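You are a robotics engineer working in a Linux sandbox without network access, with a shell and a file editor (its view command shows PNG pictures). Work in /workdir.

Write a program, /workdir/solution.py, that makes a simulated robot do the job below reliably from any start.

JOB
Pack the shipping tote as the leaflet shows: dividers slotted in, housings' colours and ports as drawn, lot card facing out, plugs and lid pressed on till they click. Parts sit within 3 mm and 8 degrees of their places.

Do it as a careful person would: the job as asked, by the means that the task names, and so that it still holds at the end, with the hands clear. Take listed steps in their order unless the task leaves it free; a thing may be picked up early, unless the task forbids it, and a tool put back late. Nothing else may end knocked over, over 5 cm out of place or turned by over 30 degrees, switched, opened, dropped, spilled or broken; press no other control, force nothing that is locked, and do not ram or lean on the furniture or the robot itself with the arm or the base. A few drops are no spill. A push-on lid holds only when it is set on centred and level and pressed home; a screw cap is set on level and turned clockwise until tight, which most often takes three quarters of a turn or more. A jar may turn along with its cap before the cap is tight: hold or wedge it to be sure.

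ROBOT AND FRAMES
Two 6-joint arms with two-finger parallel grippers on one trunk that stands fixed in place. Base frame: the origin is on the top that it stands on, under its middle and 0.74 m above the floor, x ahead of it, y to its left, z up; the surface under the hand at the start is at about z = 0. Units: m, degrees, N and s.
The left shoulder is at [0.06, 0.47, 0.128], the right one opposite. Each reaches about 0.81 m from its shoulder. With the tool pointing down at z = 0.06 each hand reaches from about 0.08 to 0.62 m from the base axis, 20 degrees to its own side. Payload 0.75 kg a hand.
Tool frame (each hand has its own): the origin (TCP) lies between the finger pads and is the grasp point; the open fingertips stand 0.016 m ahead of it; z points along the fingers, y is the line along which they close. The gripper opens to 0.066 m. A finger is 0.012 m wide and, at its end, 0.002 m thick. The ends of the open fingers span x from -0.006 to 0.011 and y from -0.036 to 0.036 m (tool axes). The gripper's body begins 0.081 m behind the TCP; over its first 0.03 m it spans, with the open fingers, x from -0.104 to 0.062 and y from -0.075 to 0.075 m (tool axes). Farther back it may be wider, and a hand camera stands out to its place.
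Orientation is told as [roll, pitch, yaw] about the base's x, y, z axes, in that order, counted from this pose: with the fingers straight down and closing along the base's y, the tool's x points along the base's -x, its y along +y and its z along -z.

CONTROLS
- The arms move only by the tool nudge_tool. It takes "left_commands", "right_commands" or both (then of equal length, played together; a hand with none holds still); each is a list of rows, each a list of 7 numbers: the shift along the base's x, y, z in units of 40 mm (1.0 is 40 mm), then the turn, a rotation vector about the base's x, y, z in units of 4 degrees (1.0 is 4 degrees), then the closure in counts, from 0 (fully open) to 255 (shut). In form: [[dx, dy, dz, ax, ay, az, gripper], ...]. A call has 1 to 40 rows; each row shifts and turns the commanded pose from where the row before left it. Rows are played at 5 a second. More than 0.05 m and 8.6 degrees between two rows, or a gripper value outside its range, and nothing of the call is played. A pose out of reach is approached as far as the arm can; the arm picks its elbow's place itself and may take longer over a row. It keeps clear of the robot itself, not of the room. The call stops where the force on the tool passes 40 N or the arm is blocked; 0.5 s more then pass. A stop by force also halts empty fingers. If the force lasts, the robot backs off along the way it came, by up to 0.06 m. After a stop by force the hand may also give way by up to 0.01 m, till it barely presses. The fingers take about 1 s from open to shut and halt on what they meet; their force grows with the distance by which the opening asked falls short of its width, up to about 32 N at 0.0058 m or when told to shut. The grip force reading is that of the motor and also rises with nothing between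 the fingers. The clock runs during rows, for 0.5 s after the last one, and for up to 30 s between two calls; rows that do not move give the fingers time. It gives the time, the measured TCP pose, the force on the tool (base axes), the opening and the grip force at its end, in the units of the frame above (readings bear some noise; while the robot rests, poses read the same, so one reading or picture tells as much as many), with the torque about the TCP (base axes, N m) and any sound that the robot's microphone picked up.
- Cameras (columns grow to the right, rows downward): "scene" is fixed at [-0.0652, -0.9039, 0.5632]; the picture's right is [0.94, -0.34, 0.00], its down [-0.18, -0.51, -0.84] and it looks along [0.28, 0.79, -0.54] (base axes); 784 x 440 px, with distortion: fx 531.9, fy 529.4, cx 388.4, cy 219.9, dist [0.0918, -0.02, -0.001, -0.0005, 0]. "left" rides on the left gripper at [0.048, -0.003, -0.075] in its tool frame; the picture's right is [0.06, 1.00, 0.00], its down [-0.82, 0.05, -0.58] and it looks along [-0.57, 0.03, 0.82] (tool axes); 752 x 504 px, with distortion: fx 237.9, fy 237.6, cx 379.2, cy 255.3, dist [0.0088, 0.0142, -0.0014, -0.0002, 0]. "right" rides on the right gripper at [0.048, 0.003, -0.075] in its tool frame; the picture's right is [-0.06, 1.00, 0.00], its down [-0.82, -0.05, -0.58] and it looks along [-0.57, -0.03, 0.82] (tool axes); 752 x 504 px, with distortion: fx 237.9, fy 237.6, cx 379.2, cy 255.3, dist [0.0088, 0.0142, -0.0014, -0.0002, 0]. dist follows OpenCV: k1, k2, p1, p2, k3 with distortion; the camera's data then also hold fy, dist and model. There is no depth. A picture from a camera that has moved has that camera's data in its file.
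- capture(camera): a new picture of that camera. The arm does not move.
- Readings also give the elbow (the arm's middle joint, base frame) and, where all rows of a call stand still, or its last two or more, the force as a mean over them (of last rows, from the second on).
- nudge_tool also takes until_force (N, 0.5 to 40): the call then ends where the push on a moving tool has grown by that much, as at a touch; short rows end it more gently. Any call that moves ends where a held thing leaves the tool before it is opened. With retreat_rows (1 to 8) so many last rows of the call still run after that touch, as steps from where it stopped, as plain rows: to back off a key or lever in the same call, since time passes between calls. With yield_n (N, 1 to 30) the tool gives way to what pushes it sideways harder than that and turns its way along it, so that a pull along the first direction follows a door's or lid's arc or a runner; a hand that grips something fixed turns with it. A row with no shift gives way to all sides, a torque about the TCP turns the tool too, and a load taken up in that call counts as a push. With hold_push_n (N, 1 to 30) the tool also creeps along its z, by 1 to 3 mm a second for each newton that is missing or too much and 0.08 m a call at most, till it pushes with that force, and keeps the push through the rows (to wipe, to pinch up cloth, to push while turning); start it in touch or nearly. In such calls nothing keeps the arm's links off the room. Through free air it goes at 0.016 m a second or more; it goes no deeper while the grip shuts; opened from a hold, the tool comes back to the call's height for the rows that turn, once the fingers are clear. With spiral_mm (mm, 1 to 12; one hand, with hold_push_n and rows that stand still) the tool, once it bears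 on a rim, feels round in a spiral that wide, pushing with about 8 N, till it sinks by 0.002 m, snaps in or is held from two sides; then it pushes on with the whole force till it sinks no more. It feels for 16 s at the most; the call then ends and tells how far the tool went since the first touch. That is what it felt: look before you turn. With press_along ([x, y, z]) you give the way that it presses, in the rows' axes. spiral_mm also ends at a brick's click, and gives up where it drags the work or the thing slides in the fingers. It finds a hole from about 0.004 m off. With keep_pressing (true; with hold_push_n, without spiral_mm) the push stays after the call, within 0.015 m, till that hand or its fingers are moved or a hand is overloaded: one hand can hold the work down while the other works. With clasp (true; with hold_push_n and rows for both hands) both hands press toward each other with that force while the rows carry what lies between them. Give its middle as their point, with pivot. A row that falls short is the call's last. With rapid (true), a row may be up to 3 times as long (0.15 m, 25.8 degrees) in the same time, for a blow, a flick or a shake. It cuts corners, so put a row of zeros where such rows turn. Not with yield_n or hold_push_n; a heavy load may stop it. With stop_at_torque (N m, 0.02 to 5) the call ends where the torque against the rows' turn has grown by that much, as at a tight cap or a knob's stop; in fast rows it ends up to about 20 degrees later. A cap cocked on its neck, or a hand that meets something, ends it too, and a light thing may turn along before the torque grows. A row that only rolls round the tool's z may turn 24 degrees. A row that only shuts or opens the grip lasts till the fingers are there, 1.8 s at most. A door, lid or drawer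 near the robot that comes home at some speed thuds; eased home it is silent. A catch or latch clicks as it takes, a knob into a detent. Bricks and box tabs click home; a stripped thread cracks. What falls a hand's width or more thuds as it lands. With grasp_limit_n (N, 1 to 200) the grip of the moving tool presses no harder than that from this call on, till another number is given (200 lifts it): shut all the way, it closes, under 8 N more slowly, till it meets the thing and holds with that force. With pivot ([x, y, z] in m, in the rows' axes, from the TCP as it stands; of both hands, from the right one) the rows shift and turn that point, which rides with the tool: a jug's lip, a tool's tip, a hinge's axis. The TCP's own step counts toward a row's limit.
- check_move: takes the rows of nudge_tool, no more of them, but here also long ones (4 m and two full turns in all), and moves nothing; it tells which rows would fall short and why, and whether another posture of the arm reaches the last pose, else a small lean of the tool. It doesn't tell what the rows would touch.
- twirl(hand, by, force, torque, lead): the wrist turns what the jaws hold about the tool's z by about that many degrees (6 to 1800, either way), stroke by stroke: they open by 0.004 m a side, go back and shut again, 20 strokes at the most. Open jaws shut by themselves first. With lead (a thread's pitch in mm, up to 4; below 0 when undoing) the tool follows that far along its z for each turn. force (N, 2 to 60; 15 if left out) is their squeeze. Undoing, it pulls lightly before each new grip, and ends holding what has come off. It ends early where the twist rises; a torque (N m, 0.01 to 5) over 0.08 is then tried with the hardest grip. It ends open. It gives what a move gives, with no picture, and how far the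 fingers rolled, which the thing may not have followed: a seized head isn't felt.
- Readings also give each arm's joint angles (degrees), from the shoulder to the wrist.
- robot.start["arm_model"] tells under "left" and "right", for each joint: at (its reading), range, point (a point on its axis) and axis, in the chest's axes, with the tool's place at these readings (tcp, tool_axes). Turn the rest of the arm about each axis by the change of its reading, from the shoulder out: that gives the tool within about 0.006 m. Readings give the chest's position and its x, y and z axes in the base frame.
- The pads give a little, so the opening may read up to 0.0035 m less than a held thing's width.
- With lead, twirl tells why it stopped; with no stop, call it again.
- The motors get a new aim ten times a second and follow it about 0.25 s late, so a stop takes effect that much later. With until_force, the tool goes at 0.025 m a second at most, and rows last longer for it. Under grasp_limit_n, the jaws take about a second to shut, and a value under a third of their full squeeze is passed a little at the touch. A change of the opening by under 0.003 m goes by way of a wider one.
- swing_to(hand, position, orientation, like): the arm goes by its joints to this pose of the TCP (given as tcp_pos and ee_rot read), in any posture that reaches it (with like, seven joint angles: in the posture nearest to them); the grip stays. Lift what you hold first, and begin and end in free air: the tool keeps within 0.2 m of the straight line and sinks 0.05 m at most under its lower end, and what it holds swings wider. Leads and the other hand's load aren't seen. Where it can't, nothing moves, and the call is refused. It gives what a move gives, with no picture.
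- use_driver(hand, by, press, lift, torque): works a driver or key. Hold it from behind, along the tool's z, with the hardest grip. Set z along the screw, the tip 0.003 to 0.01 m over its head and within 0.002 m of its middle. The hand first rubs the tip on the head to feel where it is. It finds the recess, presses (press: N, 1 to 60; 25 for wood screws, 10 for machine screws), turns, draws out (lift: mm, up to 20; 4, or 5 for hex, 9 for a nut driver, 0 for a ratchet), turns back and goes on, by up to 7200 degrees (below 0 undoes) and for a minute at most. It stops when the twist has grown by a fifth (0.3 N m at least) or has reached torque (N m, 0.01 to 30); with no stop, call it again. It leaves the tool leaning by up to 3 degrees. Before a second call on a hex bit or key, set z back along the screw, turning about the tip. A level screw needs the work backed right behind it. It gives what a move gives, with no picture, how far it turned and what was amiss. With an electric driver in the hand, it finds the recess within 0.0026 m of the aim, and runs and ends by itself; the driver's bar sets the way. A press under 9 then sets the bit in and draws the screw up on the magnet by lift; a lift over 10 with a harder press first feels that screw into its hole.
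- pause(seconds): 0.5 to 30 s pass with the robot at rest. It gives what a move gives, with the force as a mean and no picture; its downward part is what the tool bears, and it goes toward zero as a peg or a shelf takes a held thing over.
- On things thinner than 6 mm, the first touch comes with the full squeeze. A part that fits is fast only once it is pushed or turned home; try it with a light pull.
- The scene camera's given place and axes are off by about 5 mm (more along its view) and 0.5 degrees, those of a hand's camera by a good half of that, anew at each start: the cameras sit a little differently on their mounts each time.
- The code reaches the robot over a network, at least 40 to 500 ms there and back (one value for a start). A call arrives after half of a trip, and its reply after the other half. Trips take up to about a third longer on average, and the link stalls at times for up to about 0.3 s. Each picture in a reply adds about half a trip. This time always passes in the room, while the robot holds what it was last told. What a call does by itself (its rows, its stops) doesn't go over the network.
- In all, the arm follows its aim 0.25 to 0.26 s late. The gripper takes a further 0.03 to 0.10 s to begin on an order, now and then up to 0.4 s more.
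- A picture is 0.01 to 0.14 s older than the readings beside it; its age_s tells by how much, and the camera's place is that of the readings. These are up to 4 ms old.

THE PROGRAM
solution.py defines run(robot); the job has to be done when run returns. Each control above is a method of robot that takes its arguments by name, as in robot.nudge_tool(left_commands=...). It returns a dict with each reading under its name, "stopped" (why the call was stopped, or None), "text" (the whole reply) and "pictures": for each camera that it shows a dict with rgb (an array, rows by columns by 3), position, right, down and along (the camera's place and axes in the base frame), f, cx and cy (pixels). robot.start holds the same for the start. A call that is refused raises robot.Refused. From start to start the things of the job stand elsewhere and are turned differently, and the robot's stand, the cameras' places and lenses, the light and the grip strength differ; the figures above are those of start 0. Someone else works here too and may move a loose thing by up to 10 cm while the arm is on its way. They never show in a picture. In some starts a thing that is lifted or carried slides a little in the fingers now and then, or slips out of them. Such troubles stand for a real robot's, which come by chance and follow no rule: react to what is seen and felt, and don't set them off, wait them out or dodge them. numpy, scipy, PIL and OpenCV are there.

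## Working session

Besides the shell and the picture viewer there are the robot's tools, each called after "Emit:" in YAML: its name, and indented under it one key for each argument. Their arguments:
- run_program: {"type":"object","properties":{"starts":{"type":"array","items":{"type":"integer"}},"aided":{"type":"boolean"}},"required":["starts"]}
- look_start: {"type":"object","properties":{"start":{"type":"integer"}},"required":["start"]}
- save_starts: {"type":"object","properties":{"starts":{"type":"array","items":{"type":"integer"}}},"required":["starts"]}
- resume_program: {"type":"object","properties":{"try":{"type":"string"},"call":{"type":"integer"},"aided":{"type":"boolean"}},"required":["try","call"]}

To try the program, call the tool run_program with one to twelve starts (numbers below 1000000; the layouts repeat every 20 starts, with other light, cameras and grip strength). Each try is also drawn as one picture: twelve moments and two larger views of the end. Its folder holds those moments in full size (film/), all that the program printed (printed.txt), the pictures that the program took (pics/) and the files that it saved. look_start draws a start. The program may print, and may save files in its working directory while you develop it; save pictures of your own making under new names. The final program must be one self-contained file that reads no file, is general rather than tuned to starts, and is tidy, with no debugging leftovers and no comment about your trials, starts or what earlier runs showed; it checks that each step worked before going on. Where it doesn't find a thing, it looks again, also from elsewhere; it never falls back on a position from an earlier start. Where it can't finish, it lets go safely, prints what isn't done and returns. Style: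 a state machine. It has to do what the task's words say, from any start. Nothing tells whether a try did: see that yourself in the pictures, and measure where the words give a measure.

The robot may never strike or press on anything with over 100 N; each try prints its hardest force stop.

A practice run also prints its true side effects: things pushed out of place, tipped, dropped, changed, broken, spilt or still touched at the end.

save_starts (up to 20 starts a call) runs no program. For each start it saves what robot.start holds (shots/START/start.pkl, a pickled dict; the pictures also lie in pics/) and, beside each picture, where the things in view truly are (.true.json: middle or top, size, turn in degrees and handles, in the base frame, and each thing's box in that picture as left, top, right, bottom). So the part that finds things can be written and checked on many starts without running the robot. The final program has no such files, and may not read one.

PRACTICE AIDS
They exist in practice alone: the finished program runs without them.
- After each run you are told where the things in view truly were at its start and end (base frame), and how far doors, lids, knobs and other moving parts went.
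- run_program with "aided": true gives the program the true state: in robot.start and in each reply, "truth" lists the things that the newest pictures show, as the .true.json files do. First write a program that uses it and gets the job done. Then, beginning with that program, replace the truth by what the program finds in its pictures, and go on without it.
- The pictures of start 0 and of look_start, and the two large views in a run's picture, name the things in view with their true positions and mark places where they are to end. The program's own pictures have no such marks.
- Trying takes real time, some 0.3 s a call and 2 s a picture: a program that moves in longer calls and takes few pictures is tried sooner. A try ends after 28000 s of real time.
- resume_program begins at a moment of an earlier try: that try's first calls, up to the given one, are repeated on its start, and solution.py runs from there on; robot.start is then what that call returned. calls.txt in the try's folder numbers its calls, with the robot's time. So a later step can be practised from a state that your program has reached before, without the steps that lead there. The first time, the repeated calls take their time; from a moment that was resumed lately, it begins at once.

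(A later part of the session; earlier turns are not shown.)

```bash
cd /workdir && cat src/50_arm.py src/60_recognition.py
```

```text
# ---------------------------------------------------------------------- arms

SHOULDERS = {"left": np.array([0.06, 0.47, 0.128]), "right": np.array([0.06, -0.47, 0.128])}
WIDEST = 0.066


class Trouble(Exception):
    """A move or a check went wrong, so the step has to be taken up anew."""


def camera_pose(picture):
    return frame(np.c_[picture["right"], picture["down"], picture["along"]], picture["position"])


class Arm:
    """Moves one arm by its joints and makes up for their friction.

    A joint stays put until its command is PLAY ahead of it; its slack, from -1 to 1,
    tells how much of that play is taken up, and on which side.
    """
    LOW = np.array([-170, -100, 21, -150, 8, -172]) * DEG
    HIGH = np.array([170, 68, 172, 150, 123, 172]) * DEG
    PLAY = np.array([0.15, 0.72, 0.27, 0.17, 0.18, 0.12]) * DEG
    SAG = np.array([0, 0, 0.3, 0, 0, 0]) * DEG

    def __init__(self, robot, name, calibration):
        self.robot, self.name, self.calibration = robot, name, calibration
        self.shoulder = SHOULDERS[name]
        self.clicks = 0
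        self._read(robot.start)
        self.aim = self.q - self.SAG
        self.asked_opening = WIDEST
        picture = robot.start["pictures"][name]
        self.given_mount = inverse(forward(self.shoulder, self.q)) @ camera_pose(picture)
        self.mount = self.given_mount
        self.held = None

    def _read(self, reply):
        angles = Rotation.from_euler("xyz", reply[f"{self.name}_ee_rot"], degrees=True)
        pose = frame(angles.as_matrix(), reply[f"{self.name}_tcp_pos"]) @ DOWNWARD
        self.q = backward(self.shoulder, pose)
        self.opening = reply[f"{self.name}_width"]
        self.force = np.array(reply[f"{self.name}_wrist_force"])
        self.clicks += "click" in reply.get("text", "").lower()

    @property
    def tool(self):
        return self.calibration.tool(self.name, self.q)

    def posture(self, pose):
        return self.calibration.posture(self.name, pose)

    def allows(self, q):
        return bool((q > self.LOW).all() and (q < self.HIGH).all())

    def _play(self, aims, **options):
        """Takes the command through these postures; tells why it stopped, if it did."""
        closure = float(np.clip(255 * (1 - self.asked_opening / WIDEST), 0, 255))
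        rows = []
        for aim in aims:
            step = difference(forward(self.shoulder, aim), forward(self.shoulder, self.aim))
            count = int(max(length(step[:3]) / 0.049, length(step[3:]) / (8.5 * DEG))) + 1
            rows += [np.r_[step[:3] / 0.04 / count, step[3:] / (4 * DEG) / count,
                           closure].tolist()] * count
            self.aim = aim
        for first in range(0, len(rows), 40):
            commands = {f"{self.name}_commands": rows[first:first + 40]}
            try:
                reply = self.robot.nudge_tool(**commands, **options)
            except self.robot.Refused as refusal:
                self.aim = self.q - self.SAG
                raise Trouble(f"the {self.name} arm refused a move: {refusal}") from refusal
            self._read(reply)
            if reply["stopped"]:
                self.aim = self.q - self.SAG
                return reply["stopped"]
        return None

    def _paced(self, postures, speed):
        """A posture for each row along a way, slower at its ends."""
        way = np.vstack([self.q] + [np.linspace(a, b, 5)[1:]
                                    for a, b in zip([self.q] + postures, postures)])
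        poses = [forward(self.shoulder, q) for q in way]
        steps = np.array([difference(b, a) for a, b in zip(poses, poses[1:])])
        rows = np.maximum(length(steps[:, :3]) * 5 / speed, length(steps[:, 3:]) / (7.5 * DEG))
        done = np.r_[0, np.cumsum(rows + 1e-9)]
        shares = np.cumsum([0.4] + [1] * int(done[-1] + 0.2) + [0.4])
        return np.array([np.interp(shares / shares[-1] * done[-1], done, joint)
                         for joint in way.T]).T

    def follow(self, postures, speed=0.2):
        """Moves freely through postures, given as the joints are to read."""
        slack = np.clip((self.aim + self.SAG - self.q) / self.PLAY, -1, 1)
        start, last, aims = self.q, self.q, []
        for q in self._paced(list(postures), speed):
            slack = np.where(abs(q - last) > 1e-6, np.sign(q - last), slack)
            aims.append(q - self.SAG + slack * self.PLAY)
            last = q
        stopped = self._play(aims + aims[-1:])
        if stopped:
            raise Trouble(f"the {self.name} arm was stopped: {stopped}")
        stuck = (self.q - start) * slack < 0.04 * DEG
        slack[stuck] = np.clip((self.aim + self.SAG - self.q) / self.PLAY, -1, 1)[stuck]
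        if length(self.q - last) > 4 * DEG:
            raise Trouble(f"the {self.name} arm fell short")
        self.aim = self.q - self.SAG + slack * self.PLAY

    def line(self, start, goal):
        """Postures along the straight way between two poses."""
        step = difference(goal, start)
        shares = np.linspace(0, 1, int(length(step[:3]) / 0.02) + 2)[1:]
        return [np.clip(self.posture(shift(*step[:3] * s) @ turned_about(
            start, start[:3, 3], step[3:] * s)), self.LOW, self.HIGH) for s in shares]

    def move(self, goal, speed=0.1):
        self.follow(self.line(self.tool, goal), speed)

    def miss(self, goal, point):
        """How far a point of the tool has yet to go, and the tool to turn."""
        return difference(goal @ shift(*point), self.tool @ shift(*point))

    def _nudged(self, goal, point, height):
        """A posture that brings a point of the tool to its goal, if need be by a slight lean.

        The heavy joints move in jerks, so they stay as they are while the wrist can
        make up for them and the point is within that height of its goal.
        """
        miss = self.miss(goal, point)
        wrist = self.miss(goal, (0, 0, -HAND))
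        out = unit(self.tool[:2, 3] - self.shoulder[:2])
        stretch = abs(wrist[:2] @ out) > 3 * MM
        swing = abs(wrist[:2] @ (-out[1], out[0])) > 3 * MM
        free = np.array([swing, stretch or abs(miss[2]) > height, stretch, True, True, True])
        weights = np.array([1, 1, free[1], 0.01, 0.01, 0.2])
        rates = jacobian(self.shoulder, backward(self.shoulder, self.tool), point)[:, free]
        q = self.q.copy()
        q[free] += np.linalg.lstsq(weights[:, None] * rates, weights * miss, rcond=None)[0]
        return np.clip(np.where(abs(q - self.q) > 0.035 * DEG, q, self.q), self.LOW, self.HIGH)

    def settle(self, goal, point=(0, 0, 0), across=0.6 * MM, height=1.2 * MM, twist=DEG, tries=6):
        """Works a point of the tool to its goal, within these tolerances."""
        for _ in range(tries):
            miss = self.miss(goal, point)
            if (length(miss[:2]) < across and abs(miss[2]) < height and abs(miss[5]) < twist
                    and length(miss[3:5]) < 1.5 * DEG):
                return
            self.follow([self._nudged(goal, point, height)], 0.025)

    def grip(self, opening):
        self.asked_opening = opening
        self._play([self.aim] * 2)


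# --------------------------------------------------------------- recognition

WOOD_HEIGHT, SLOT_FLOOR, PLUG_STEM = 0.015, 0.005, 0.006


def on_table(pose, mm, degrees, height=1.5, lean=0.3):
    """The covariance, in a thing's own axes, for a thing that may slide on the table."""
    into = adjoint(frame(pose[:3, :3].T))
    return into @ spread((mm, mm, height), (lean, lean, degrees)) @ into.T


def in_workspace(point):
    return -0.06 < point[0] < 0.72 and abs(point[1]) < 0.68


def match(view, thing, covariance, screens=(), search=True):
    """Fits a thing near its supposed pose, first by its outline if that is asked for."""
    shape = thing.shape
    start = view.search(shape.body, shape.colour, thing.pose, covariance) if search else None
    screens = [(None, solid) for solid in shape.solids] + list(screens)
    return view.fit(shape.edges, thing.pose, covariance, screens, start, reach=8)


def faced(view, thing):
    """A box turned so that its mark is where the picture shows it; None if that is unclear."""
    mark, middle = thing.shape.mark, thing.shape.body.middle
    if mark is None:
        return thing
    turns = (np.eye(4), turn_z(np.pi), turn_x(np.pi), turn_y(np.pi))
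    poses = [thing.pose @ shift(*middle) @ turn @ shift(*-middle) for turn in turns]
    contrasts = [view.contrast(mark, pose) for pose in poses]
    best = max((c for c in contrasts if c is not None), default=None)
    if best is None or 0.08 <= best <= 0.13:
        return None
    return Thing(thing.shape, poses[contrasts.index(best if best > 0.1 else None)])


def guesses(view, pixels, shape, wood):
    """The ways in which a thing of this shape could lie under a patch."""
    for turn in shape.rests:
        lying = Thing(shape, shape.resting(np.eye(4), turn))
        place, _, _ = view.footprint(pixels, lying.middle[2] + 2 * MM)
        if lying.upright and any(block.distance(apply(inverse(pose), place[:3, 3])) <= 0
                                 for pose, block in wood):
            foot = (SLOT_FLOOR if shape.colour & WHITE
                    else WOOD_HEIGHT - PLUG_STEM * (shape is PLUG))
            place = raised(view.footprint(pixels, lying.middle[2] + foot + 2 * MM)[0], foot)
        if shape is PLUG:
            headings = [0] if abs(turn[2, 2]) > 0.9 else [0, np.pi]
        else:
            headings = [0, np.pi / 2] if shape.mark is not None and shape is not CARD else [0]
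        for yaw in headings:
            yield lying.within(place @ turn_z(yaw))


def recognise(view, pixels, shapes, wood):
    """The thing that best explains a patch, if any does."""
    rough = [(view.overlap(pixels, guess.corners), guess)
             for shape in shapes for guess in guesses(view, pixels, shape, wood)]
    least = max(0.3, 0.7 * max(overlap for overlap, _ in rough))
    best, best_score = None, 1.1
    for guess in (guess for overlap, guess in rough if overlap > least):
        size = guess.shape.body.half[0] / MM
        fit = match(view, guess, on_table(guess.pose, 2 + size / 25, min(200 / size, 8)), wood)
        thing = Thing(guess.shape, fit.pose)
        score = view.overlap(pixels, thing.corners) + 0.7 * fit.share + 0.08 * thing.upright
        if score > best_score:
            best, best_score = thing, score
    return best


def whole(view, pixels):
    """Whether a patch lies clear of the picture's border and of what covers it."""
    outline = cv2.convexHull(pixels.astype(np.int32))
    return bool(view.shows(outline + np.array(list(product((-2, 2), repeat=2))), 1).all())


def parts_in(view, shapes, wood):
    """All things of these shapes that a picture shows whole."""
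    plates = [shape for shape in shapes if shape.colour & WHITE]
    groups = [([s], s.colour) for s in shapes if s not in plates] + [(plates, WHITE | GREEN)]
    for group, colour in groups:
        for pixels in view.blobs(colour, 25, closed=3) if group else ():
            middle = view.locate(pixels.mean(0), 0.015)[0]
            if in_workspace(middle) and length(middle - view.eye) < 0.55 and whole(view, pixels):
                thing = recognise(view, pixels, group, wood)
                if thing is not None:
                    yield thing


def wood_in(view):
    """The wooden rack and board, as far as a picture shows them."""
    patches = list(view.blobs(WOOD, 60, opened=5))
    if not patches:
        return
    cell, corner = 0.004, np.array([-0.2, -0.8])
    cells = (view.locate(np.vstack(patches)[::2], WOOD_HEIGHT * 0.8)[:, :2] - corner) / cell
    ground = np.zeros((400, 400), np.uint8)
    ground[tuple(np.clip(np.rint(cells), 0, 399).astype(int).T)] = 1
    ground = cv2.morphologyEx(ground, cv2.MORPH_CLOSE, np.ones((9, 9), np.uint8))
    count, labels = cv2.connectedComponents(ground)
    for label in range(1, count):
        pose, long, wide = rectangle(np.argwhere(labels == label) * cell + corner)
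        if 0.04 < wide and long < 0.2 and in_workspace(pose[:3, 3]):
            x, y = long / 2 / MM, wide / 2 / MM
            yield Thing(obstacle("wood", Block((-x, x), (-y, y), (0, WOOD_HEIGHT / MM))), pose)


def totes_in(view):
    """The places of grey patches that are about as large as the tote."""
    for pixels in view.blobs(NEUTRAL, 2500, opened=13, closed=3):
        pose, long, wide = view.footprint(pixels, 0.04)
        if 0.14 < long < 0.36 and 0.09 < wide < 0.26 and in_workspace(pose[:3, 3]):
            yield from (pose, pose @ turn_z(np.pi / 2))


def holder_side(view, pose):
    """The tote's pose, turned so that its card holder is on the yellow; None if unclear."""
    top = patch((-33, 33), (-85, -71), (20, 20))
    poses = [pose, pose @ turn_z(np.pi)]
    shares = [view.share(apply(turned, top), YELLOW) for turned in poses]
    return poses[np.argmax(shares)] if max(shares) > 0.15 + min(shares) else None


def leaflet_in(view, near):
    guess = near @ LEAFLET_LEAN
    covariance = on_table(guess, 70, 5, 3, 0.5)
    start = view.search(LEAFLET.body, WHITE, guess, covariance, rim=0.02, rounds=9)
    fit = view.fit(LEAFLET.edges, guess, covariance, start=start)
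    return Thing(LEAFLET, fit.pose) if fit.good(0.6, 60) else None


def wall_behind(table_points):
    """The wall, taken to rise from the far edge of what was seen of the table."""
    sides = [table_points[table_points[:, 1] * side > 0.2] for side in (1, -1)]
    if min(len(side) for side in sides) < 50:
        return None
    poses = [turn_z(angle * DEG) for angle in range(-25, 26)]
    reaches = np.array([[np.percentile(side @ pose[:3, 0], 99.8) for side in sides]
                        for pose in poses])
    best = np.argmin(np.ptp(reaches, axis=1))
    return Thing(obstacle("wall", Block((0, 300), (-1000, 1000), (0, 1000))),
                 poses[best] @ shift(reaches[best].max()))
```

```bash
cd /workdir && cat src/70_scene.py src/80_planner.py src/90_packer.py
```

```text
# --------------------------------------------------------------------- scene

def robot_solids():
    """The arms' feet and the camera pole between them."""
    solids = [(np.eye(4), Drum(52, (0, 100))), (np.eye(4), Block((-200, 15), (-25, 25), (0, 500)))]
    for x, y, _ in SHOULDERS.values():
        solids += [(shift(x, y), Drum(105, (0, 20))), (shift(x, y), Drum(72, (0, 165)))]
    return solids


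def nearby(solids, point, radius):
    return [(inverse(pose), solid) for pose, solid in solids
            if solid.distance(apply(inverse(pose), point)) < radius]


def clearance(points, near):
    return min((solid.distance(apply(into, points)).min() for into, solid in near), default=1.0)


class Scene:
    """What is known of the table: loose parts, fixtures, the tote and what is in it."""

    def __init__(self, robot):
        self.robot = robot
        self.calibration = Calibration(SHOULDERS)
        self.arms = [Arm(robot, name, self.calibration) for name in SHOULDERS]
        self.table_colours = {}
        self.loose, self.wood, self.packed = [], [], []
        self.leaflet = self.wall = None
        self.table_points = np.zeros((0, 3))

    @property
    def tote(self):
        return self.calibration.tote

    def other(self, arm):
        return self.arms[arm is self.arms[0]]

    def wood_solids(self):
        return [solid for thing in self.wood for solid in thing.solids]

    def tote_solids(self, but=None):
        if self.tote is None:
            return []
        things = [Thing(TOTE, np.eye(4))] + [thing for thing in self.packed if thing is not but]
        return [solid for thing in things for solid in thing.within(self.tote).solids]

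    def obstacles(self, but=None):
        things = [self.leaflet, self.wall] + self.wood + self.loose
        return ROBOT_SOLIDS + self.tote_solids() + [
            solid for thing in things if thing not in (None, but) for solid in thing.solids]

    def capture(self, arm):
        """A new picture, whose camera pose also brings the arm's readings up to date."""
        picture = self.robot.capture(camera=arm.name)["pictures"][arm.name]
        arm.q = backward(arm.shoulder, camera_pose(picture) @ inverse(arm.given_mount))
        self.calibration.arm_moved(arm.name, arm.q)
        view = View(picture, arm.tool @ arm.mount, self.table_colours.get(arm.name))
        self.table_colours[arm.name] = view.table_colour
        return view

    def calibrate_camera(self, arm):
        """Finds where a camera sits on its hand from how the open fingers look."""
        view = self.capture(arm)
        view.pose = np.eye(4)
        into = adjoint(arm.given_mount)
        fit = view.fit(finger_edges(arm.opening), inverse(arm.given_mount),
                       into @ spread(2.5, 0.2) @ into.T, reach=25)
        if fit.good(0.8):
            arm.mount = inverse(fit.pose)
        return fit.good(0.8)

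    def look(self, arm):
        view = self.capture(arm)
        for hull in finger_hulls(arm.opening):
            view.cover(apply(arm.tool, hull))
        return view

    def screens(self, arm):
        """What the hands put between an arm's camera and the table."""
        other = self.other(arm)
        half = other.opening / 2 / MM
        fingers = [Block((-10, 14), (-half - 12, half + 12), (-10, 17)),
                   Block((-30, 26), (-half - 26, half + 26), (-81, -10))]
        held = [hand.held.within(hand.tool) for hand in self.arms if hand.held]
        return ([(other.tool, solid) for solid in HAND_SOLIDS + fingers]
                + [solid for thing in held for solid in thing.solids])

    def track_tote(self, arm, view, mm=0.1, degrees=0.05, least=0.7):
        """Fits the tote, which may have moved so much, and learns from it if it fits."""
        slopes, doubt = self.calibration.tote_doubt(arm.name, arm.q)
        moved = spread((mm, mm, 0), (0, 0, degrees))
        doubt = doubt + moved
        screens = [(None, solid) for solid in TOTE.solids] + self.screens(arm)
        screens += [solid for thing in self.packed if thing.shape in (CARD, LID)
                    for solid in thing.within(self.tote).solids]
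        starts = [None]
        if np.trace(doubt[:3, :3]) > (6 * MM) ** 2:
            filled = NEUTRAL | (PURPLE | ORANGE | RED | WOOD) * bool(self.packed)
            starts = [view.search(TOTE.body, filled, self.tote, doubt, rim)
                      for rim in (0.008, 0.02)] + starts
        fit = max((view.fit(TOTE.edges, self.tote, doubt, screens, start) for start in starts),
                  key=lambda fit: fit.share * min(fit.count, 100))
        if not fit.good(least, 40):
            return False
        self.calibration.learn(slopes, moved, doubt, fit)
        view.pose = arm.tool @ arm.mount
        return True

    def find_tote(self, arm, view):
        """Seeks the tote anywhere in a picture."""
        for guess in totes_in(view):
            doubt = self.calibration.doubt(arm.name, arm.q, guess) + on_table(guess, 20, 12, 0, 0)
            fit = match(view, Thing(TOTE, guess), doubt, self.screens(arm))
            pose = holder_side(view, fit.pose) if fit.good(0.5, 60) else None
            if pose is not None:
                self.calibration.tote = standing(*pose[:2, 3], heading(pose))
                if self.track_tote(arm, view, 15, 4, 0.8):
                    return True
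        return False

    def notice(self, view, shapes=PARTS):
        """Takes in the loose parts and the fixtures that a picture shows."""
        view.cover(self.leaflet.corners)
        table = max(view.blobs(TABLE, 5000, opened=7), key=len, default=None)
        if table is not None:
            points = view.locate(table[::20], 0)
            points = points[length(points - view.eye) < 2.3 * view.eye[2]]
            self.table_points = np.vstack([self.table_points, points])
        for wood in wood_in(view):
            same = [old for old in self.wood if length(old.middle - wood.middle) < 0.09]
            best = max(same + [wood], key=lambda thing: np.prod(thing.shape.body.half))
            self.wood = [old for old in self.wood if old not in same] + [best]
        view.cover(apply(self.tote, TOTE.body.corners), 1)
        for thing in parts_in(view, shapes, self.wood_solids()):
            self.remember(faced(view, thing) or thing)

    def remember(self, thing):
        self.loose = [old for old in self.loose
                      if length((old.middle - thing.middle)[:2]) > 0.018] + [thing]

    def forget(self, thing):
        self.loose = [old for old in self.loose if old is not thing]


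ROBOT_SOLIDS = robot_solids()


# ------------------------------------------------------------------ planning

HOVER = 0.055


def viewpoint(subject, azimuth, elevation, distance):
    """The tool pose that puts a subject in the part of the picture above the fingers."""
    return (shift(*subject) @ turn_z(azimuth) @ turn_y(elevation - 90 * DEG) @ shift(z=distance)
            @ turn_y(11 * DEG) @ DOWNWARD @ shift(-0.048, 0, 0.075))


def bearing(arm, point):
    return np.arctan2(point[1] - arm.shoulder[1], point[0] - arm.shoulder[0])


@dataclass
class Leg:
    """One pick and place: the arm, the tool's pose on the part, and the part's two poses."""
    arm: Arm
    grip: Grip
    grasp: np.ndarray
    source: np.ndarray
    target: np.ndarray
    cost: float
    final: bool = True

    @property
    def opening(self):
        return opening_for(self.grip)


def opening_for(grip):
    return min(grip.width + 0.016, WIDEST)


def grasps(shape):
    """The ways to hold a shape, as a grip and the tool's pose in the shape's frame."""
    spins = [0] if shape.twins > 1 else [0, np.pi]
    for grip, spin, tilt in product(shape.grips, spins, np.arange(-180, 180, 15) * DEG):
        yield grip, (grip.frame @ turn_z(spin) @ turn_y(tilt) @ DOWNWARD
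                     @ shift(*grip.depth * UP - FINGERTIP))


class Planner:
    """Chooses grasps and ways on which the hands keep clear, and takes the arms along them."""

    def __init__(self, scene):
        self.scene = scene

    @staticmethod
    def home(arm):
        return arm.posture(standing(0.3, arm.shoulder[1] * 0.92, 0, 0.2) @ DOWNWARD)

    def room(self, arm, postures, solids):
        """How near the hand and its load come to anything, at each of these postures."""
        points = [HAND_POINTS, finger_points(arm.asked_opening)[::3]]
        if arm.held:
            points.append(apply(arm.held.pose, arm.held.shape.body.skeleton()))
        tools = [self.scene.calibration.tool(arm.name, q) for q in postures]
        swept = np.array([apply(tool, np.vstack(points)) for tool in tools])
        room = swept[..., 2].min(1)
        for pose, solid in solids:
            room = np.minimum(room, solid.distance(apply(inverse(pose), swept)).min(1))
        return room

    def _surroundings(self, arm):
        other = self.scene.other(arm)
        held = other.held.within(other.tool).solids if other.held else []
        return self.scene.obstacles() + [(other.tool, solid) for solid in HAND_SOLIDS] + held

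    def route(self, arm, goal):
        """Postures by which an arm gets to another without a touch; None if there are none."""
        solids = self._surroundings(arm)
        drawn_in = [np.r_[q[0], self.home(arm)[1:5], q[5]] for q in (arm.q, goal)]
        high = [np.clip(arm.posture(raised(self.scene.calibration.tool(arm.name, q), 0.05)),
                        arm.LOW, arm.HIGH) for q in (arm.q, goal)]
        ends = self.room(arm, [arm.q, goal], solids).min()
        best, best_room = None, min(ends - 2 * MM, 6 * MM)
        for via in ([], high, drawn_in[:1], drawn_in[1:], drawn_in, [high[0], *drawn_in, high[1]]):
            way = [arm.q, *via, goal]
            steps = [np.linspace(a, b, int(abs((b - a) * (3, 3, 2, 1, 1, 1)).max() / 0.15) + 2)
                     for a, b in zip(way, way[1:])]
            room = self.room(arm, np.vstack(steps), solids).min()
            if room > min(ends - 2 * MM, 0.02):
                return way[1:]
            if room > best_room:
                best, best_room = way[1:], room
        return best

    def park(self, arm):
        home = self.home(arm)
        if abs(arm.q - home)[:5].max() > 8 * DEG:
            arm.follow(self.route(arm, home) or [home])

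    def travel(self, arm, pose, alone=True):
        """Takes a hand to a pose, with the other one out of the way; tells if it could."""
        goal, other = arm.posture(pose), self.scene.other(arm)
        if not arm.allows(goal):
            return False
        if alone and other.tool[1, 3] * np.sign(other.shoulder[1]) < 0.36:
            self.park(other)
        route = self.route(arm, goal)
        if route:
            arm.follow(route)
        return bool(route)

    def view_from(self, arm, poses, alone=True, room=0.02):
        """Takes a hand to the first of these poses that is free."""
        solids = self.scene.obstacles() if alone else self._surroundings(arm)
        return any(arm.allows(arm.posture(pose))
                   and self.room(arm, [arm.posture(pose)], solids)[0] > room
                   and self.travel(arm, pose, alone) for pose in poses)

    def effort(self, arm, pose, opening, near):
        """How awkward a tool pose and the way down to it are; infinite if impossible."""
        if pose[2, 2] > -np.cos(62 * DEG):
            return np.inf
        low, high = arm.posture(pose), arm.posture(raised(pose, HOVER + 0.01))
        if not (arm.allows(low) and arm.allows(high) and abs(low[5]) < 166 * DEG):
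            return np.inf
        body, fingers = apply(pose, HAND_POINTS), apply(pose, finger_points(opening))
        body_room = min(clearance(np.vstack([body, body + HOVER * UP]), near), body[:, 2].min())
        finger_room = clearance(fingers, near)
        if body_room < 6 * MM or finger_room < -1.5 * MM:
            return np.inf
        lean = np.arccos(np.clip(-pose[2, 2], -1, 1))
        return ((lean / (25 * DEG)) ** 2 + (max(55 * DEG - high[2], 0) / (20 * DEG)) ** 2
                + 0.3 * (low[5] / np.pi) ** 2 + max(1 - body_room / 0.025, 0) * 3
                + max(1 - finger_room / 0.005, 0) * 2)

    def leg(self, part, target, arms=None, solids=None):
        """The easiest pick and place that takes a part to a pose; None if there is none."""
        solids = solids or self.scene.obstacles(but=part)
        near_source, near_target = (nearby(solids, pose[:3, 3], 0.19) for pose in (part.pose, target))
        best = None
        for arm, (grip, grasp) in product(arms or self.scene.arms, grasps(part.shape)):
            cost, ends = 0.0, []
            for pose, opening, near in ((part.pose, opening_for(grip), near_source),
                                        (target, grip.width, near_target)):
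                poses = part.shape.alike(pose)
                if cost < np.inf and length(pose[:2, 3] - arm.shoulder[:2]) < 0.78:
                    efforts = [self.effort(arm, p @ grasp, opening, near) for p in poses]
                    cost += min(efforts)
                    ends.append(poses[np.argmin(efforts)])
            if len(ends) == 2 and cost < (best.cost if best else np.inf):
                best = Leg(arm, grip, grasp, *ends, cost)
        return best

    def free_places(self, part, preference):
        """Places on the table with room for a part, the best by that measure first."""
        grid = np.array(list(product(np.arange(0.05, 0.55, 0.01), np.arange(-0.5, 0.5, 0.01),
                                     [0.012])))
        room = np.min([solid.distance(apply(inverse(pose), grid))
                       for pose, solid in self.scene.obstacles(but=part)], axis=0)
        room -= length(part.shape.body.half[:2])
        cost = np.where(room > 0.016, preference(grid) + np.maximum(0.035 - room, 0), np.inf)
        while cost.min() < np.inf:
            best = grid[np.argmin(cost)]
            yield standing(*best[:2])
            cost[length(grid - best) < 0.04] = np.inf

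    def relay(self, part, target):
        """The first of two legs by way of the table, with the cost of both."""
        def stretch(points):
            return np.max([length((points - arm.shoulder)[:, :2]) for arm in self.scene.arms], 0)

        solids, best = self.scene.obstacles(but=part), None
        yaws = np.arange(0, 359 / part.shape.twins, 30) * DEG
        for place in islice(self.free_places(part, stretch), 5):
            for halfway in (place @ turn_z(yaw) for yaw in yaws):
                second = self.leg(Thing(part.shape, halfway), target, solids=solids)
                if second is None or best and second.cost > best.cost:
                    continue
                first = self.leg(part, halfway, solids=solids)
                if first and (best is None or first.cost + second.cost < best.cost):
                    best = replace(first, cost=first.cost + second.cost, final=False)
        return best

    def plan(self, part, target):
        """The next leg of a part's way to its place."""
        return self.leg(part, target) or self.relay(part, target)


# ------------------------------------------------------------------- packing

class Packer:
    def __init__(self, robot):
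        self.scene = Scene(robot)
        self.planner = Planner(self.scene)
        self.left, self.right = self.scene.arms

    def prepare(self):
        """Draws the hands back, places the cameras on them and finds the leaflet."""
        for arm in (self.right, self.left):
            arm.move(shift(0.27 - arm.tool[0, 3], 0, max(0.24 - arm.tool[2, 3], 0)) @ arm.tool, 0.2)
            for lean, y in ((25, 0.38), (35, 0.3), (10, 0.45), (0, 0.25)):
                pose = standing(0.3, y * np.sign(arm.shoulder[1]), 0, 0.22) @ turn_y(lean * DEG)
                arm.follow([arm.posture(pose @ DOWNWARD)])
                if self.scene.calibrate_camera(arm):
                    break
        self.find_leaflet()

    def find_leaflet(self):
        for y, elevation in ((0.0, 42), (0.08, 55), (-0.05, 50)):
            pose = viewpoint((0.52, y, 0.06), -8 * DEG, elevation * DEG, 0.38)
            if self.planner.view_from(self.left, [pose]):
                leaflet = leaflet_in(self.scene.look(self.left), standing(0.5, -0.04))
                if leaflet:
                    self.scene.leaflet = leaflet
                    return
        raise Trouble("the leaflet's stand is not in sight")

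    def find_tote(self):
        for x, y in ((0.25, 0.05), (0.17, 0.05), (0.33, 0.05), (0.25, -0.06), (0.25, 0.16)):
            for arm in self.scene.arms:
                poses = [viewpoint((x, y, 0), 0, elevation * DEG, 0.36) for elevation in (85, 75, 65)]
                poses += [viewpoint((x, y, 0), bearing(arm, (x, y)), elevation * DEG, 0.36) for elevation in (75, 65, 55)]
                if self.planner.view_from(arm, poses) and self.scene.find_tote(arm, self.scene.look(arm)):
                    return
        raise Trouble("the tote is not in sight")

    def calibrate_arms(self):
        """Each hand looks at the tote from several sides, to learn its arm's errors."""
        looks = ((0, 70, 0.3), (0, 62, 0.19), (35, 80, 0.23), (-40, 75, 0.21), (80, 85, 0.19),
                 (0, 45, 0.27), (25, 50, 0.25), (-25, 50, 0.25), (0, 55, 0.36), (0, 35, 0.3))
        for arm in self.scene.arms:
            learnt = 0
            for turn, elevation, distance in looks:
                middle = apply(self.scene.tote, (0, 0, 0.04))
                azimuth = bearing(arm, middle) + turn * DEG * np.sign(arm.shoulder[1])
                pose = viewpoint(middle, azimuth, elevation * DEG, distance)
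                if learnt < 5 and self.planner.view_from(arm, [pose], room=0.03):
                    learnt += self.scene.track_tote(arm, self.scene.look(arm), least=0.8)
            if learnt < 3:
                raise Trouble("the tote is not where it was")

    def survey(self):
        for arm, x, y in ((self.right, 0.13, -0.27), (self.right, 0.27, -0.3), (self.right, 0.41, -0.33), (self.right, 0.56, -0.4),
                          (self.left, 0.42, 0.04), (self.left, 0.23, 0.33), (self.left, 0.5, 0.42)):
            poses = [viewpoint((x, y, 0), azimuth, elevation * DEG, 0.33)
                     for elevation in (80, 70, 60, 50) for azimuth in (0, bearing(arm, (x, y)))]
            if self.planner.view_from(arm, poses):
                view = self.scene.look(arm)
                self.scene.track_tote(arm, view, least=0.8)
                self.scene.notice(view)
        self.scene.wall = wall_behind(self.scene.table_points)
```

```bash
cd /workdir && cat build.py ed.py dev/wrap.py dev/x3.py dev/vw.py dev/mont.py; ls runs
```

```text
"""python3 build.py [dev-file ...]  -> solution.py (plain if no dev file is given) and dev/core.py"""
import glob,sys
s=''.join(open(f).read() for f in sorted(glob.glob('/workdir/src/*.py'))).rstrip()+'\n'
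open('/workdir/dev/core.py','w').write(s)
if sys.argv[1:]!=['-']:
    open('/workdir/solution.py','w').write(s+''.join('\n\n'+open(f).read() for f in sys.argv[1:]))
import glob
def path(p): return glob.glob('/workdir/src/'+p+'*')[0] if not p.startswith('/') else p
def sub(p,*prs):
    p=path(p);s=open(p).read()
    for a,b in zip(prs[::2],prs[1::2]):
        assert s.count(a)==1,(p,a,s.count(a));s=s.replace(a,b)
    open(p,'w').write(s)
def cut(p,a,b,new):
    "replace from a up to (not including) b"
    p=path(p);s=open(p).read();assert s.count(a)==1,(a,s.count(a));i=s.index(a);j=s.index(b,i+len(a)) if b else len(s)
    open(p,'w').write(s[:i]+new+s[j:])
import pickle as _pk,time as _tm,sys as _sy,traceback as _tb,os as _os
np.set_printoptions(precision=1,suppress=True,linewidth=200)
U=np.array([1e3,1e3,1e3,57.3,57.3,57.3])
class Rec:
    def __init__(s,r):
        s.r=r;s.start=r.start;s.Refused=r.Refused;s.n=0;s.t=0;s.f=open('rec.pkl','wb');s.dump('start',{},r.start)
    def dump(s,m,k,r):
        r=dict(r);r['pictures']={c:{a:b for a,b in p.items() if a!='rgb'} for c,p in r.get('pictures',{}).items()};_pk.dump((m,k,r),s.f);s.f.flush()
    def __getattr__(s,m):
        def f(**k):
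            r=getattr(s.r,m)(**k);s.n+=1;s.t=r.get('time_s',s.t);s.dump(m,k,r)
            x=[l for l in r['text'].split('\n') if not l.startswith(('left_','right_','time_s','chest','left joints','right joints'))]
            if x and m!='capture': log('   TEXT',x)
            return r
        return f
G={}
def log(*a): print('%3d'%G['r'].n,*a,file=G['f'],flush=True)
def hook(cls,name,after=None,before=None):
    f=getattr(cls,name)
    def g(s,*a,**k):
        if before: before(s,*a,**k)
        r=f(s,*a,**k)
        if after: after(s,r,*a,**k)
        return r
    setattr(cls,name,g)
def _fit(s,r,e,g,*a,**k): G['fit']=(r,g);G['view']=s
hook(View,'fit',_fit)
def _learn(s,sl,m,d,f): G['inn']=(f,as_step(inverse(s.tote)@f.pose)*U)
hook(Calibration,'learn',None,_learn)
hook(Scene,'track_tote',lambda s,r,arm,*a,**k:log('  tote',arm.name,*(('%.2f %d'%(G['inn'][0].share,G['inn'][0].count),G['inn'][1]) if r else ('FAIL %.2f %d'%(G['fit'][0].share,G['fit'][0].count),))))
def desc(t): return '%s(%d,%d,%d y%d%s)'%(t.shape.name[:4],*(t.middle*1e3),heading(t.pose)/DEG,'' if t.upright else ' FALLEN')
def run(robot):
    rp=type(robot).__name__=='Replay';G['r']=robot if rp else Rec(robot);G['f']=robot.out if rp else open('log.txt','w');t=_tm.process_time()
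    try: main(G['r'])
    except Exception as e:
        if rp: raise
        log(_tb.format_exc(limit=-3));print('CRASH',repr(e))
    log('cpu %.0f'%(_tm.process_time()-t))
def main(robot):
    p=G['p']=Packer(robot);t=_tm.process_time()
    p.prepare();p.find_tote();p.calibrate_arms();p.find_leaflet();p.survey()
    log(*map(desc,p.scene.loose+p.scene.wood+[p.scene.leaflet]),p.scene.wall and desc(p.scene.wall),_tm.process_time()-t)
import data,pickle
from data import caps,true,tpose,mont,gam,grid
from core import *
def views(s):
    C=caps(f'005_start{s}');P=pickle.load(open(f'/workdir/dev/poses{s}.pkl','rb'))
    def get(i):
        c=C[i];v=View(c['pic'],P[i][0]);v.rgb=c['rgb'];v.c=c;v.tool=P[i][1]
        for H in finger_hulls(c['w']): v.cover(apply(P[i][1],H))
        return v
    return get,len(C)
def ortho(v,pose,o,ux,uy,nx,ny,res):
    X=np.array(o,float)*MM+(np.arange(nx)*res*MM)[None,:,None]*np.array(ux)+(np.arange(ny)*res*MM)[:,None,None]*np.array(uy)
    G=v.project(apply(pose,X)).astype(np.float32)
    return cv2.remap(np.ascontiguousarray(v.rgb[:,:,::-1]),G[...,0],G[...,1],cv2.INTER_CUBIC)
def crop(v,pts,out=400,margin=12,over=(),g=.7):
    px=np.clip(v.project(pts),0,v.size);c=(px.min(0)+px.max(0))/2;r=(px.max(0)-px.min(0)).max()/2+margin;s=out/(2*r)
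    A=np.array([[s,0,out/2-s*c[0]],[0,s,out/2-s*c[1]]])
    im=cv2.warpAffine(gam(np.ascontiguousarray(v.rgb[:,:,::-1]),g),A,(out,out),flags=cv2.INTER_CUBIC)
    for k,P in enumerate(over):
        for p in v.project(P)*s+A[:,2]:
            if abs(p).max()<5000: cv2.circle(im,(int(p[0]*16),int(p[1]*16)),12,[(0,255,255),(255,255,0),(0,0,255),(255,0,255)][k%4],-1,cv2.LINE_AA,4)
    return im
def own(shape): return [(None,b) for b in shape.solids]
def vis(v,shape,pose): return apply(pose,v._visible(shape.edges,pose,own(shape))[0]['at'])
def guess(v,px,h):
    P=v.locate(px[::max(1,len(px)//500)],h)[:,:2];(x,y),(a,b),t=cv2.minAreaRect(P.astype(np.float32)*1000)
    return standing(x/1e3,y/1e3,(t+(90 if b>a else 0))*DEG),max(a,b),min(a,b)
U=np.array([1e3,1e3,1e3,57.3,57.3,57.3])
def overlay(v,edges,pose,screens,im=None,s=1,g=.55):
    seen,outward=v._visible(edges,pose,screens)
    if im is None:
        im=gam(np.ascontiguousarray(v.rgb[:,:,::-1]),g);im[v.free==0]//=2;im=cv2.resize(im,None,fx=s,fy=s,interpolation=cv2.INTER_CUBIC)
    if len(seen)<2: return im
    at=seen['at'];px=v.project(apply(pose,at));n=unit(v.project(apply(pose,at+1e-5*seen['run']))-px)[:,::-1]*(1,-1)
    n*=np.sign(((v.project(apply(pose,at+1e-5*outward))-px)*n).sum(1))[:,None]
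    gaps,found=v._match(seen,px,n,np.full(len(px),2.5))
    for p,g,f in zip(px,gaps,found):
        cv2.circle(im,tuple((((p+.5)*s-.5)*16).astype(int).tolist()),20,(0,0,255) if not f else (0,255,0) if abs(g)<1.1 else (0,255,255) if g>0 else (255,128,0),-1,cv2.LINE_AA,4)
    return im
def plot(series,w=500,h=220,label=''):
    im=np.full((h,w,3),255,np.uint8);lo=min(np.min(s) for s in series);hi=max(np.max(s) for s in series)+1e-9
    for s,c in zip(series,[(200,0,0),(0,0,220),(0,150,0),(0,0,0),(200,0,200),(0,160,200)]):
        P=np.c_[np.linspace(8,w-8,len(s)),h-10-(np.array(s)-lo)/(hi-lo)*(h-30)].astype(np.int32);cv2.polylines(im,[P],False,c,1,cv2.LINE_AA)
        for p in P: cv2.circle(im,tuple(p.tolist()),2,c,-1)
    cv2.putText(im,'%s %.2f..%.2f'%(label,lo,hi),(4,14),0,.5,(0,0,0));return im
002_start1
003_start0
004_start0
004_start1
005_start0
005_start1
005_start13
005_start17
005_start6
005_start8
006_start0
006_start1
007_start6
008_start1
008_start6
009_start0
009_start2
010_start0cat: dev/mont.py: No such file or directory
```

```bash
cd /workdir && cat mont.py; cat dev/data.py; cat runs/010_start0/log.txt; ls runs/010_start0 runs/010_start0/pics | head -50; cat runs/010_start0/printed.txt; ls shots/0 shots/0/pics
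```

```text
import cv2,numpy as np,sys
def mont(files,cols,out,scale=1.0,labels=None):
    ims=[cv2.imread(f) if isinstance(f,str) else f for f in files]
    ims=[cv2.resize(i,None,fx=scale,fy=scale,interpolation=cv2.INTER_AREA if scale<1 else cv2.INTER_CUBIC) for i in ims]
    h=max(i.shape[0] for i in ims);w=max(i.shape[1] for i in ims)
    rows=(len(ims)+cols-1)//cols
    M=np.zeros((rows*h,cols*w,3),np.uint8)
    for k,i in enumerate(ims):
        i=i.copy()
        if labels: cv2.putText(i,str(labels[k]),(5,18),0,0.6,(0,255,255),2)
        M[(k//cols)*h:(k//cols)*h+i.shape[0],(k%cols)*w:(k%cols)*w+i.shape[1]]=i
    cv2.imwrite(out,M)
import sys; sys.path.insert(0,'/workdir/dev'); sys.path.insert(0,'/workdir')
from kin import *
import pickle,cv2
from mont import mont
np.set_printoptions(precision=2,suppress=True,linewidth=200)
def caps(run):
    L=pickle.load(open(f'/workdir/runs/{run}/log.pkl','rb'))
    out=[]
    for l in L:
        if l[0]=='cap' and l[1]!='scene':
            h=l[1];p=l[2]['pictures'][h]
            out.append(dict(h=h,rgb=p['rgb'],pic=p,r=l[3],truth=l[2].get('truth'),C=T(np.c_[p['right'],p['down'],p['along']],p['position']),tool=pread(h,l[3]),w=l[3][h+'_width']))
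    return out
def bgr(c): return np.ascontiguousarray(c['rgb'][:,:,::-1])
def proj(pic,X):
    z=np.maximum(X[...,2],1e-4);x=X[...,0]/z;y=X[...,1]/z;k1,k2,p1,p2,k3=pic['dist'];r=np.minimum(x*x+y*y,6)
    g=1+r*(k1+r*(k2+r*k3))
    return np.stack([pic['f']*(x*g+2*p1*x*y+p2*(r+2*x*x))+pic['cx'],pic['fy']*(y*g+p1*(r+2*y*y)+2*p2*x*y)+pic['cy']],-1)
def rays(pic,uv):
    K=np.array([[pic['f'],0,pic['cx']],[0,pic['fy'],pic['cy']],[0,0,1]])
    n=cv2.undistortPointsIter(np.array(uv,float).reshape(-1,1,2),K,np.array(pic['dist'],float),None,None,(3,30,1e-8)).reshape(-1,2)
    return np.c_[n,np.ones(len(n))]
def ap(M,P): return np.asarray(P)@M[:3,:3].T+M[:3,3]
inv=np.linalg.inv
def ex(v): return T(Rot.from_rotvec(v[3:]).as_matrix(),v[:3])
def lg(M): return np.r_[M[:3,3],Rot.from_matrix(M[:3,:3]).as_rotvec()]
def rect(cx,cy,z,a,b):
    P=[(cx-a,cy-b,z),(cx+a,cy-b,z),(cx+a,cy+b,z),(cx-a,cy+b,z)]
    return [(P[i],P[(i+1)%4]) for i in range(4)]
def draw(im,pic,M,segs,col=(0,255,255),s=1):
    for a,b in segs:
        X=ap(M,np.linspace(a,b,30));X=X[X[:,2]>0.01]
        if len(X)>1: cv2.polylines(im,[np.round(((proj(pic,X)+.5)*s-.5)*16).astype(np.int32)],False,col,1,cv2.LINE_AA,4)
def gam(a,g=0.6): return (255*(a/255.)**g).astype(np.uint8)
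def true(c,name): return [t for t in c['truth'] if t['name']==name]
def tpose(t,dy=0): 
    R=rz(np.radians(t['yaw']));return T(R,np.array([*t['centre'][:2],t['foot_top_z'][0]])+R[:,1]*dy)
from scipy.optimize import least_squares
def profile(img,uv,n,half,along=(-1.5,0,1.5),step=0.5):
    s=np.arange(-half,half+1e-6,step);t=np.c_[-n[:,1],n[:,0]];out=0
    for a in along:
        G=(uv[:,None]+a*t[:,None]+s[None,:,None]*n[:,None]).astype(np.float32)
        out=out+cv2.remap(img,G[...,0],G[...,1],cv2.INTER_CUBIC,borderMode=cv2.BORDER_REPLICATE)
    return s,out/len(along)
def peak(s,g,w=None):
    k=np.argmax((g if w is None else g*w)[:,1:-1]*((g[:,1:-1]>=g[:,:-2])&(g[:,1:-1]>=g[:,2:])),1)+1;i=np.arange(len(g))
    a,b,c=g[i,k-1],g[i,k],g[i,k+1];den=a-2*b+c
    ok=(b>=a)&(b>=c)&(den<0)
    return s[k]+np.where(ok,0.5*(a-c)/np.where(ok,den,-1),0)*(s[1]-s[0]),np.where(ok,b,0)
def nominal(h):
    m=1 if h=='left' else -1
    return ex(np.r_[.0476,-.0029*m,-.0756,NOMR[h]])
NOMR={}
def ortho(c,M,o,ux,uy,nx,ny,res):
    """picture resampled on a plane; M: model->camera"""
    X=np.array(o,float)+(np.arange(nx)*res)[None,:,None]*np.array(ux)+(np.arange(ny)*res)[:,None,None]*np.array(uy)
    G=proj(c['pic'],ap(M,X)).astype(np.float32)
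    return cv2.remap(bgr(c),G[...,0],G[...,1],cv2.INTER_CUBIC)
def grid(im,x0,y0,sx,sy,res,step=10):
    im=im.copy()
    for k in range(-1000,1000,step):
        u=int(round((k*1e-3-x0)*sx/res));v=int(round((k*1e-3-y0)*sy/res))
        if 0<=u<im.shape[1]: im[::6,u]=(0,255,255);cv2.putText(im,str(k),(u+2,12),0,.4,(0,255,255))
        if 0<=v<im.shape[0]: im[v,::6]=(0,255,255);cv2.putText(im,str(k),(2,v-2),0,.4,(0,255,255))
    return im
 10   tote left 1.00 408 [ 0.   0.2 -0.3 -0.9  0.6  0. ]
 12   tote left 0.94 359 [ 0.1 -0.1  0.3 -0.3 -0.4 -0.1]
 14   tote left 1.00 286 [ 1.4 -0.7  0.8 -0.1 -0.1 -0.2]
 16   tote left 0.99 334 [ 0.4 -0.3  0.5 -0.  -0.   0. ]
 18   tote left 1.00 252 [-0.7  0.2  0.3  0.1  0.1 -0.1]
 20   tote left 0.98 248 [ 0.5  0.1  0.2  0.   0.1 -0. ]
 23   tote right 0.87 268 [ 10.8 -20.5  -0.7  -5.1  -0.1  -0.3]
 25   tote right 0.88 224 [-0.9 -0.5  0.2  0.1 -0.1  0.1]
 27   tote right 0.96 300 [ 0.8 -0.7  0.9 -0.1  0.   0.1]
 29   tote right FAIL 0.78 186
 30 Traceback (most recent call last):
  File "solution.py", line 1361, in <genexpr>
    and self.travel(arm, pose, alone) for pose in poses)
        ~~~~~~~~~~~^^^^^^^^^^^^^^^^^^
  File "solution.py", line 1353, in travel
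    arm.follow(route)
    ~~~~~~~~~~^^^^^^^
  File "solution.py", line 908, in follow
    raise Trouble(f"the {self.name} arm fell short")
<run_path>.Trouble: the right arm fell short

 30 cpu 1
runs/010_start0:
calls.txt
film
film.png
log.txt
pics
printed.txt
rec.pkl
solution.py

runs/010_start0/pics:
000_left.json
000_left.png
000_right.json
000_right.png
000_scene.json
000_scene.png
003_right.json
003_right.png
007_left.json
007_left.png
010_left.json
010_left.png
012_left.json
012_left.png
015_left.json
015_left.png
017_left.json
017_left.png
019_left.json
019_left.png
022_left.json
022_left.png
024_left.json
024_left.png
029_right.json
029_right.png
031_right.json
031_right.png
033_right.json
033_right.png
036_right.json
036_right.png
CRASH Trouble('the right arm fell short')
shots/0:
pics
start.pkl

shots/0/pics:
000_left.json
000_left.png
000_left.true.json
000_right.json
000_right.png
000_right.true.json
000_scene.json
000_scene.png
000_scene.true.json
```

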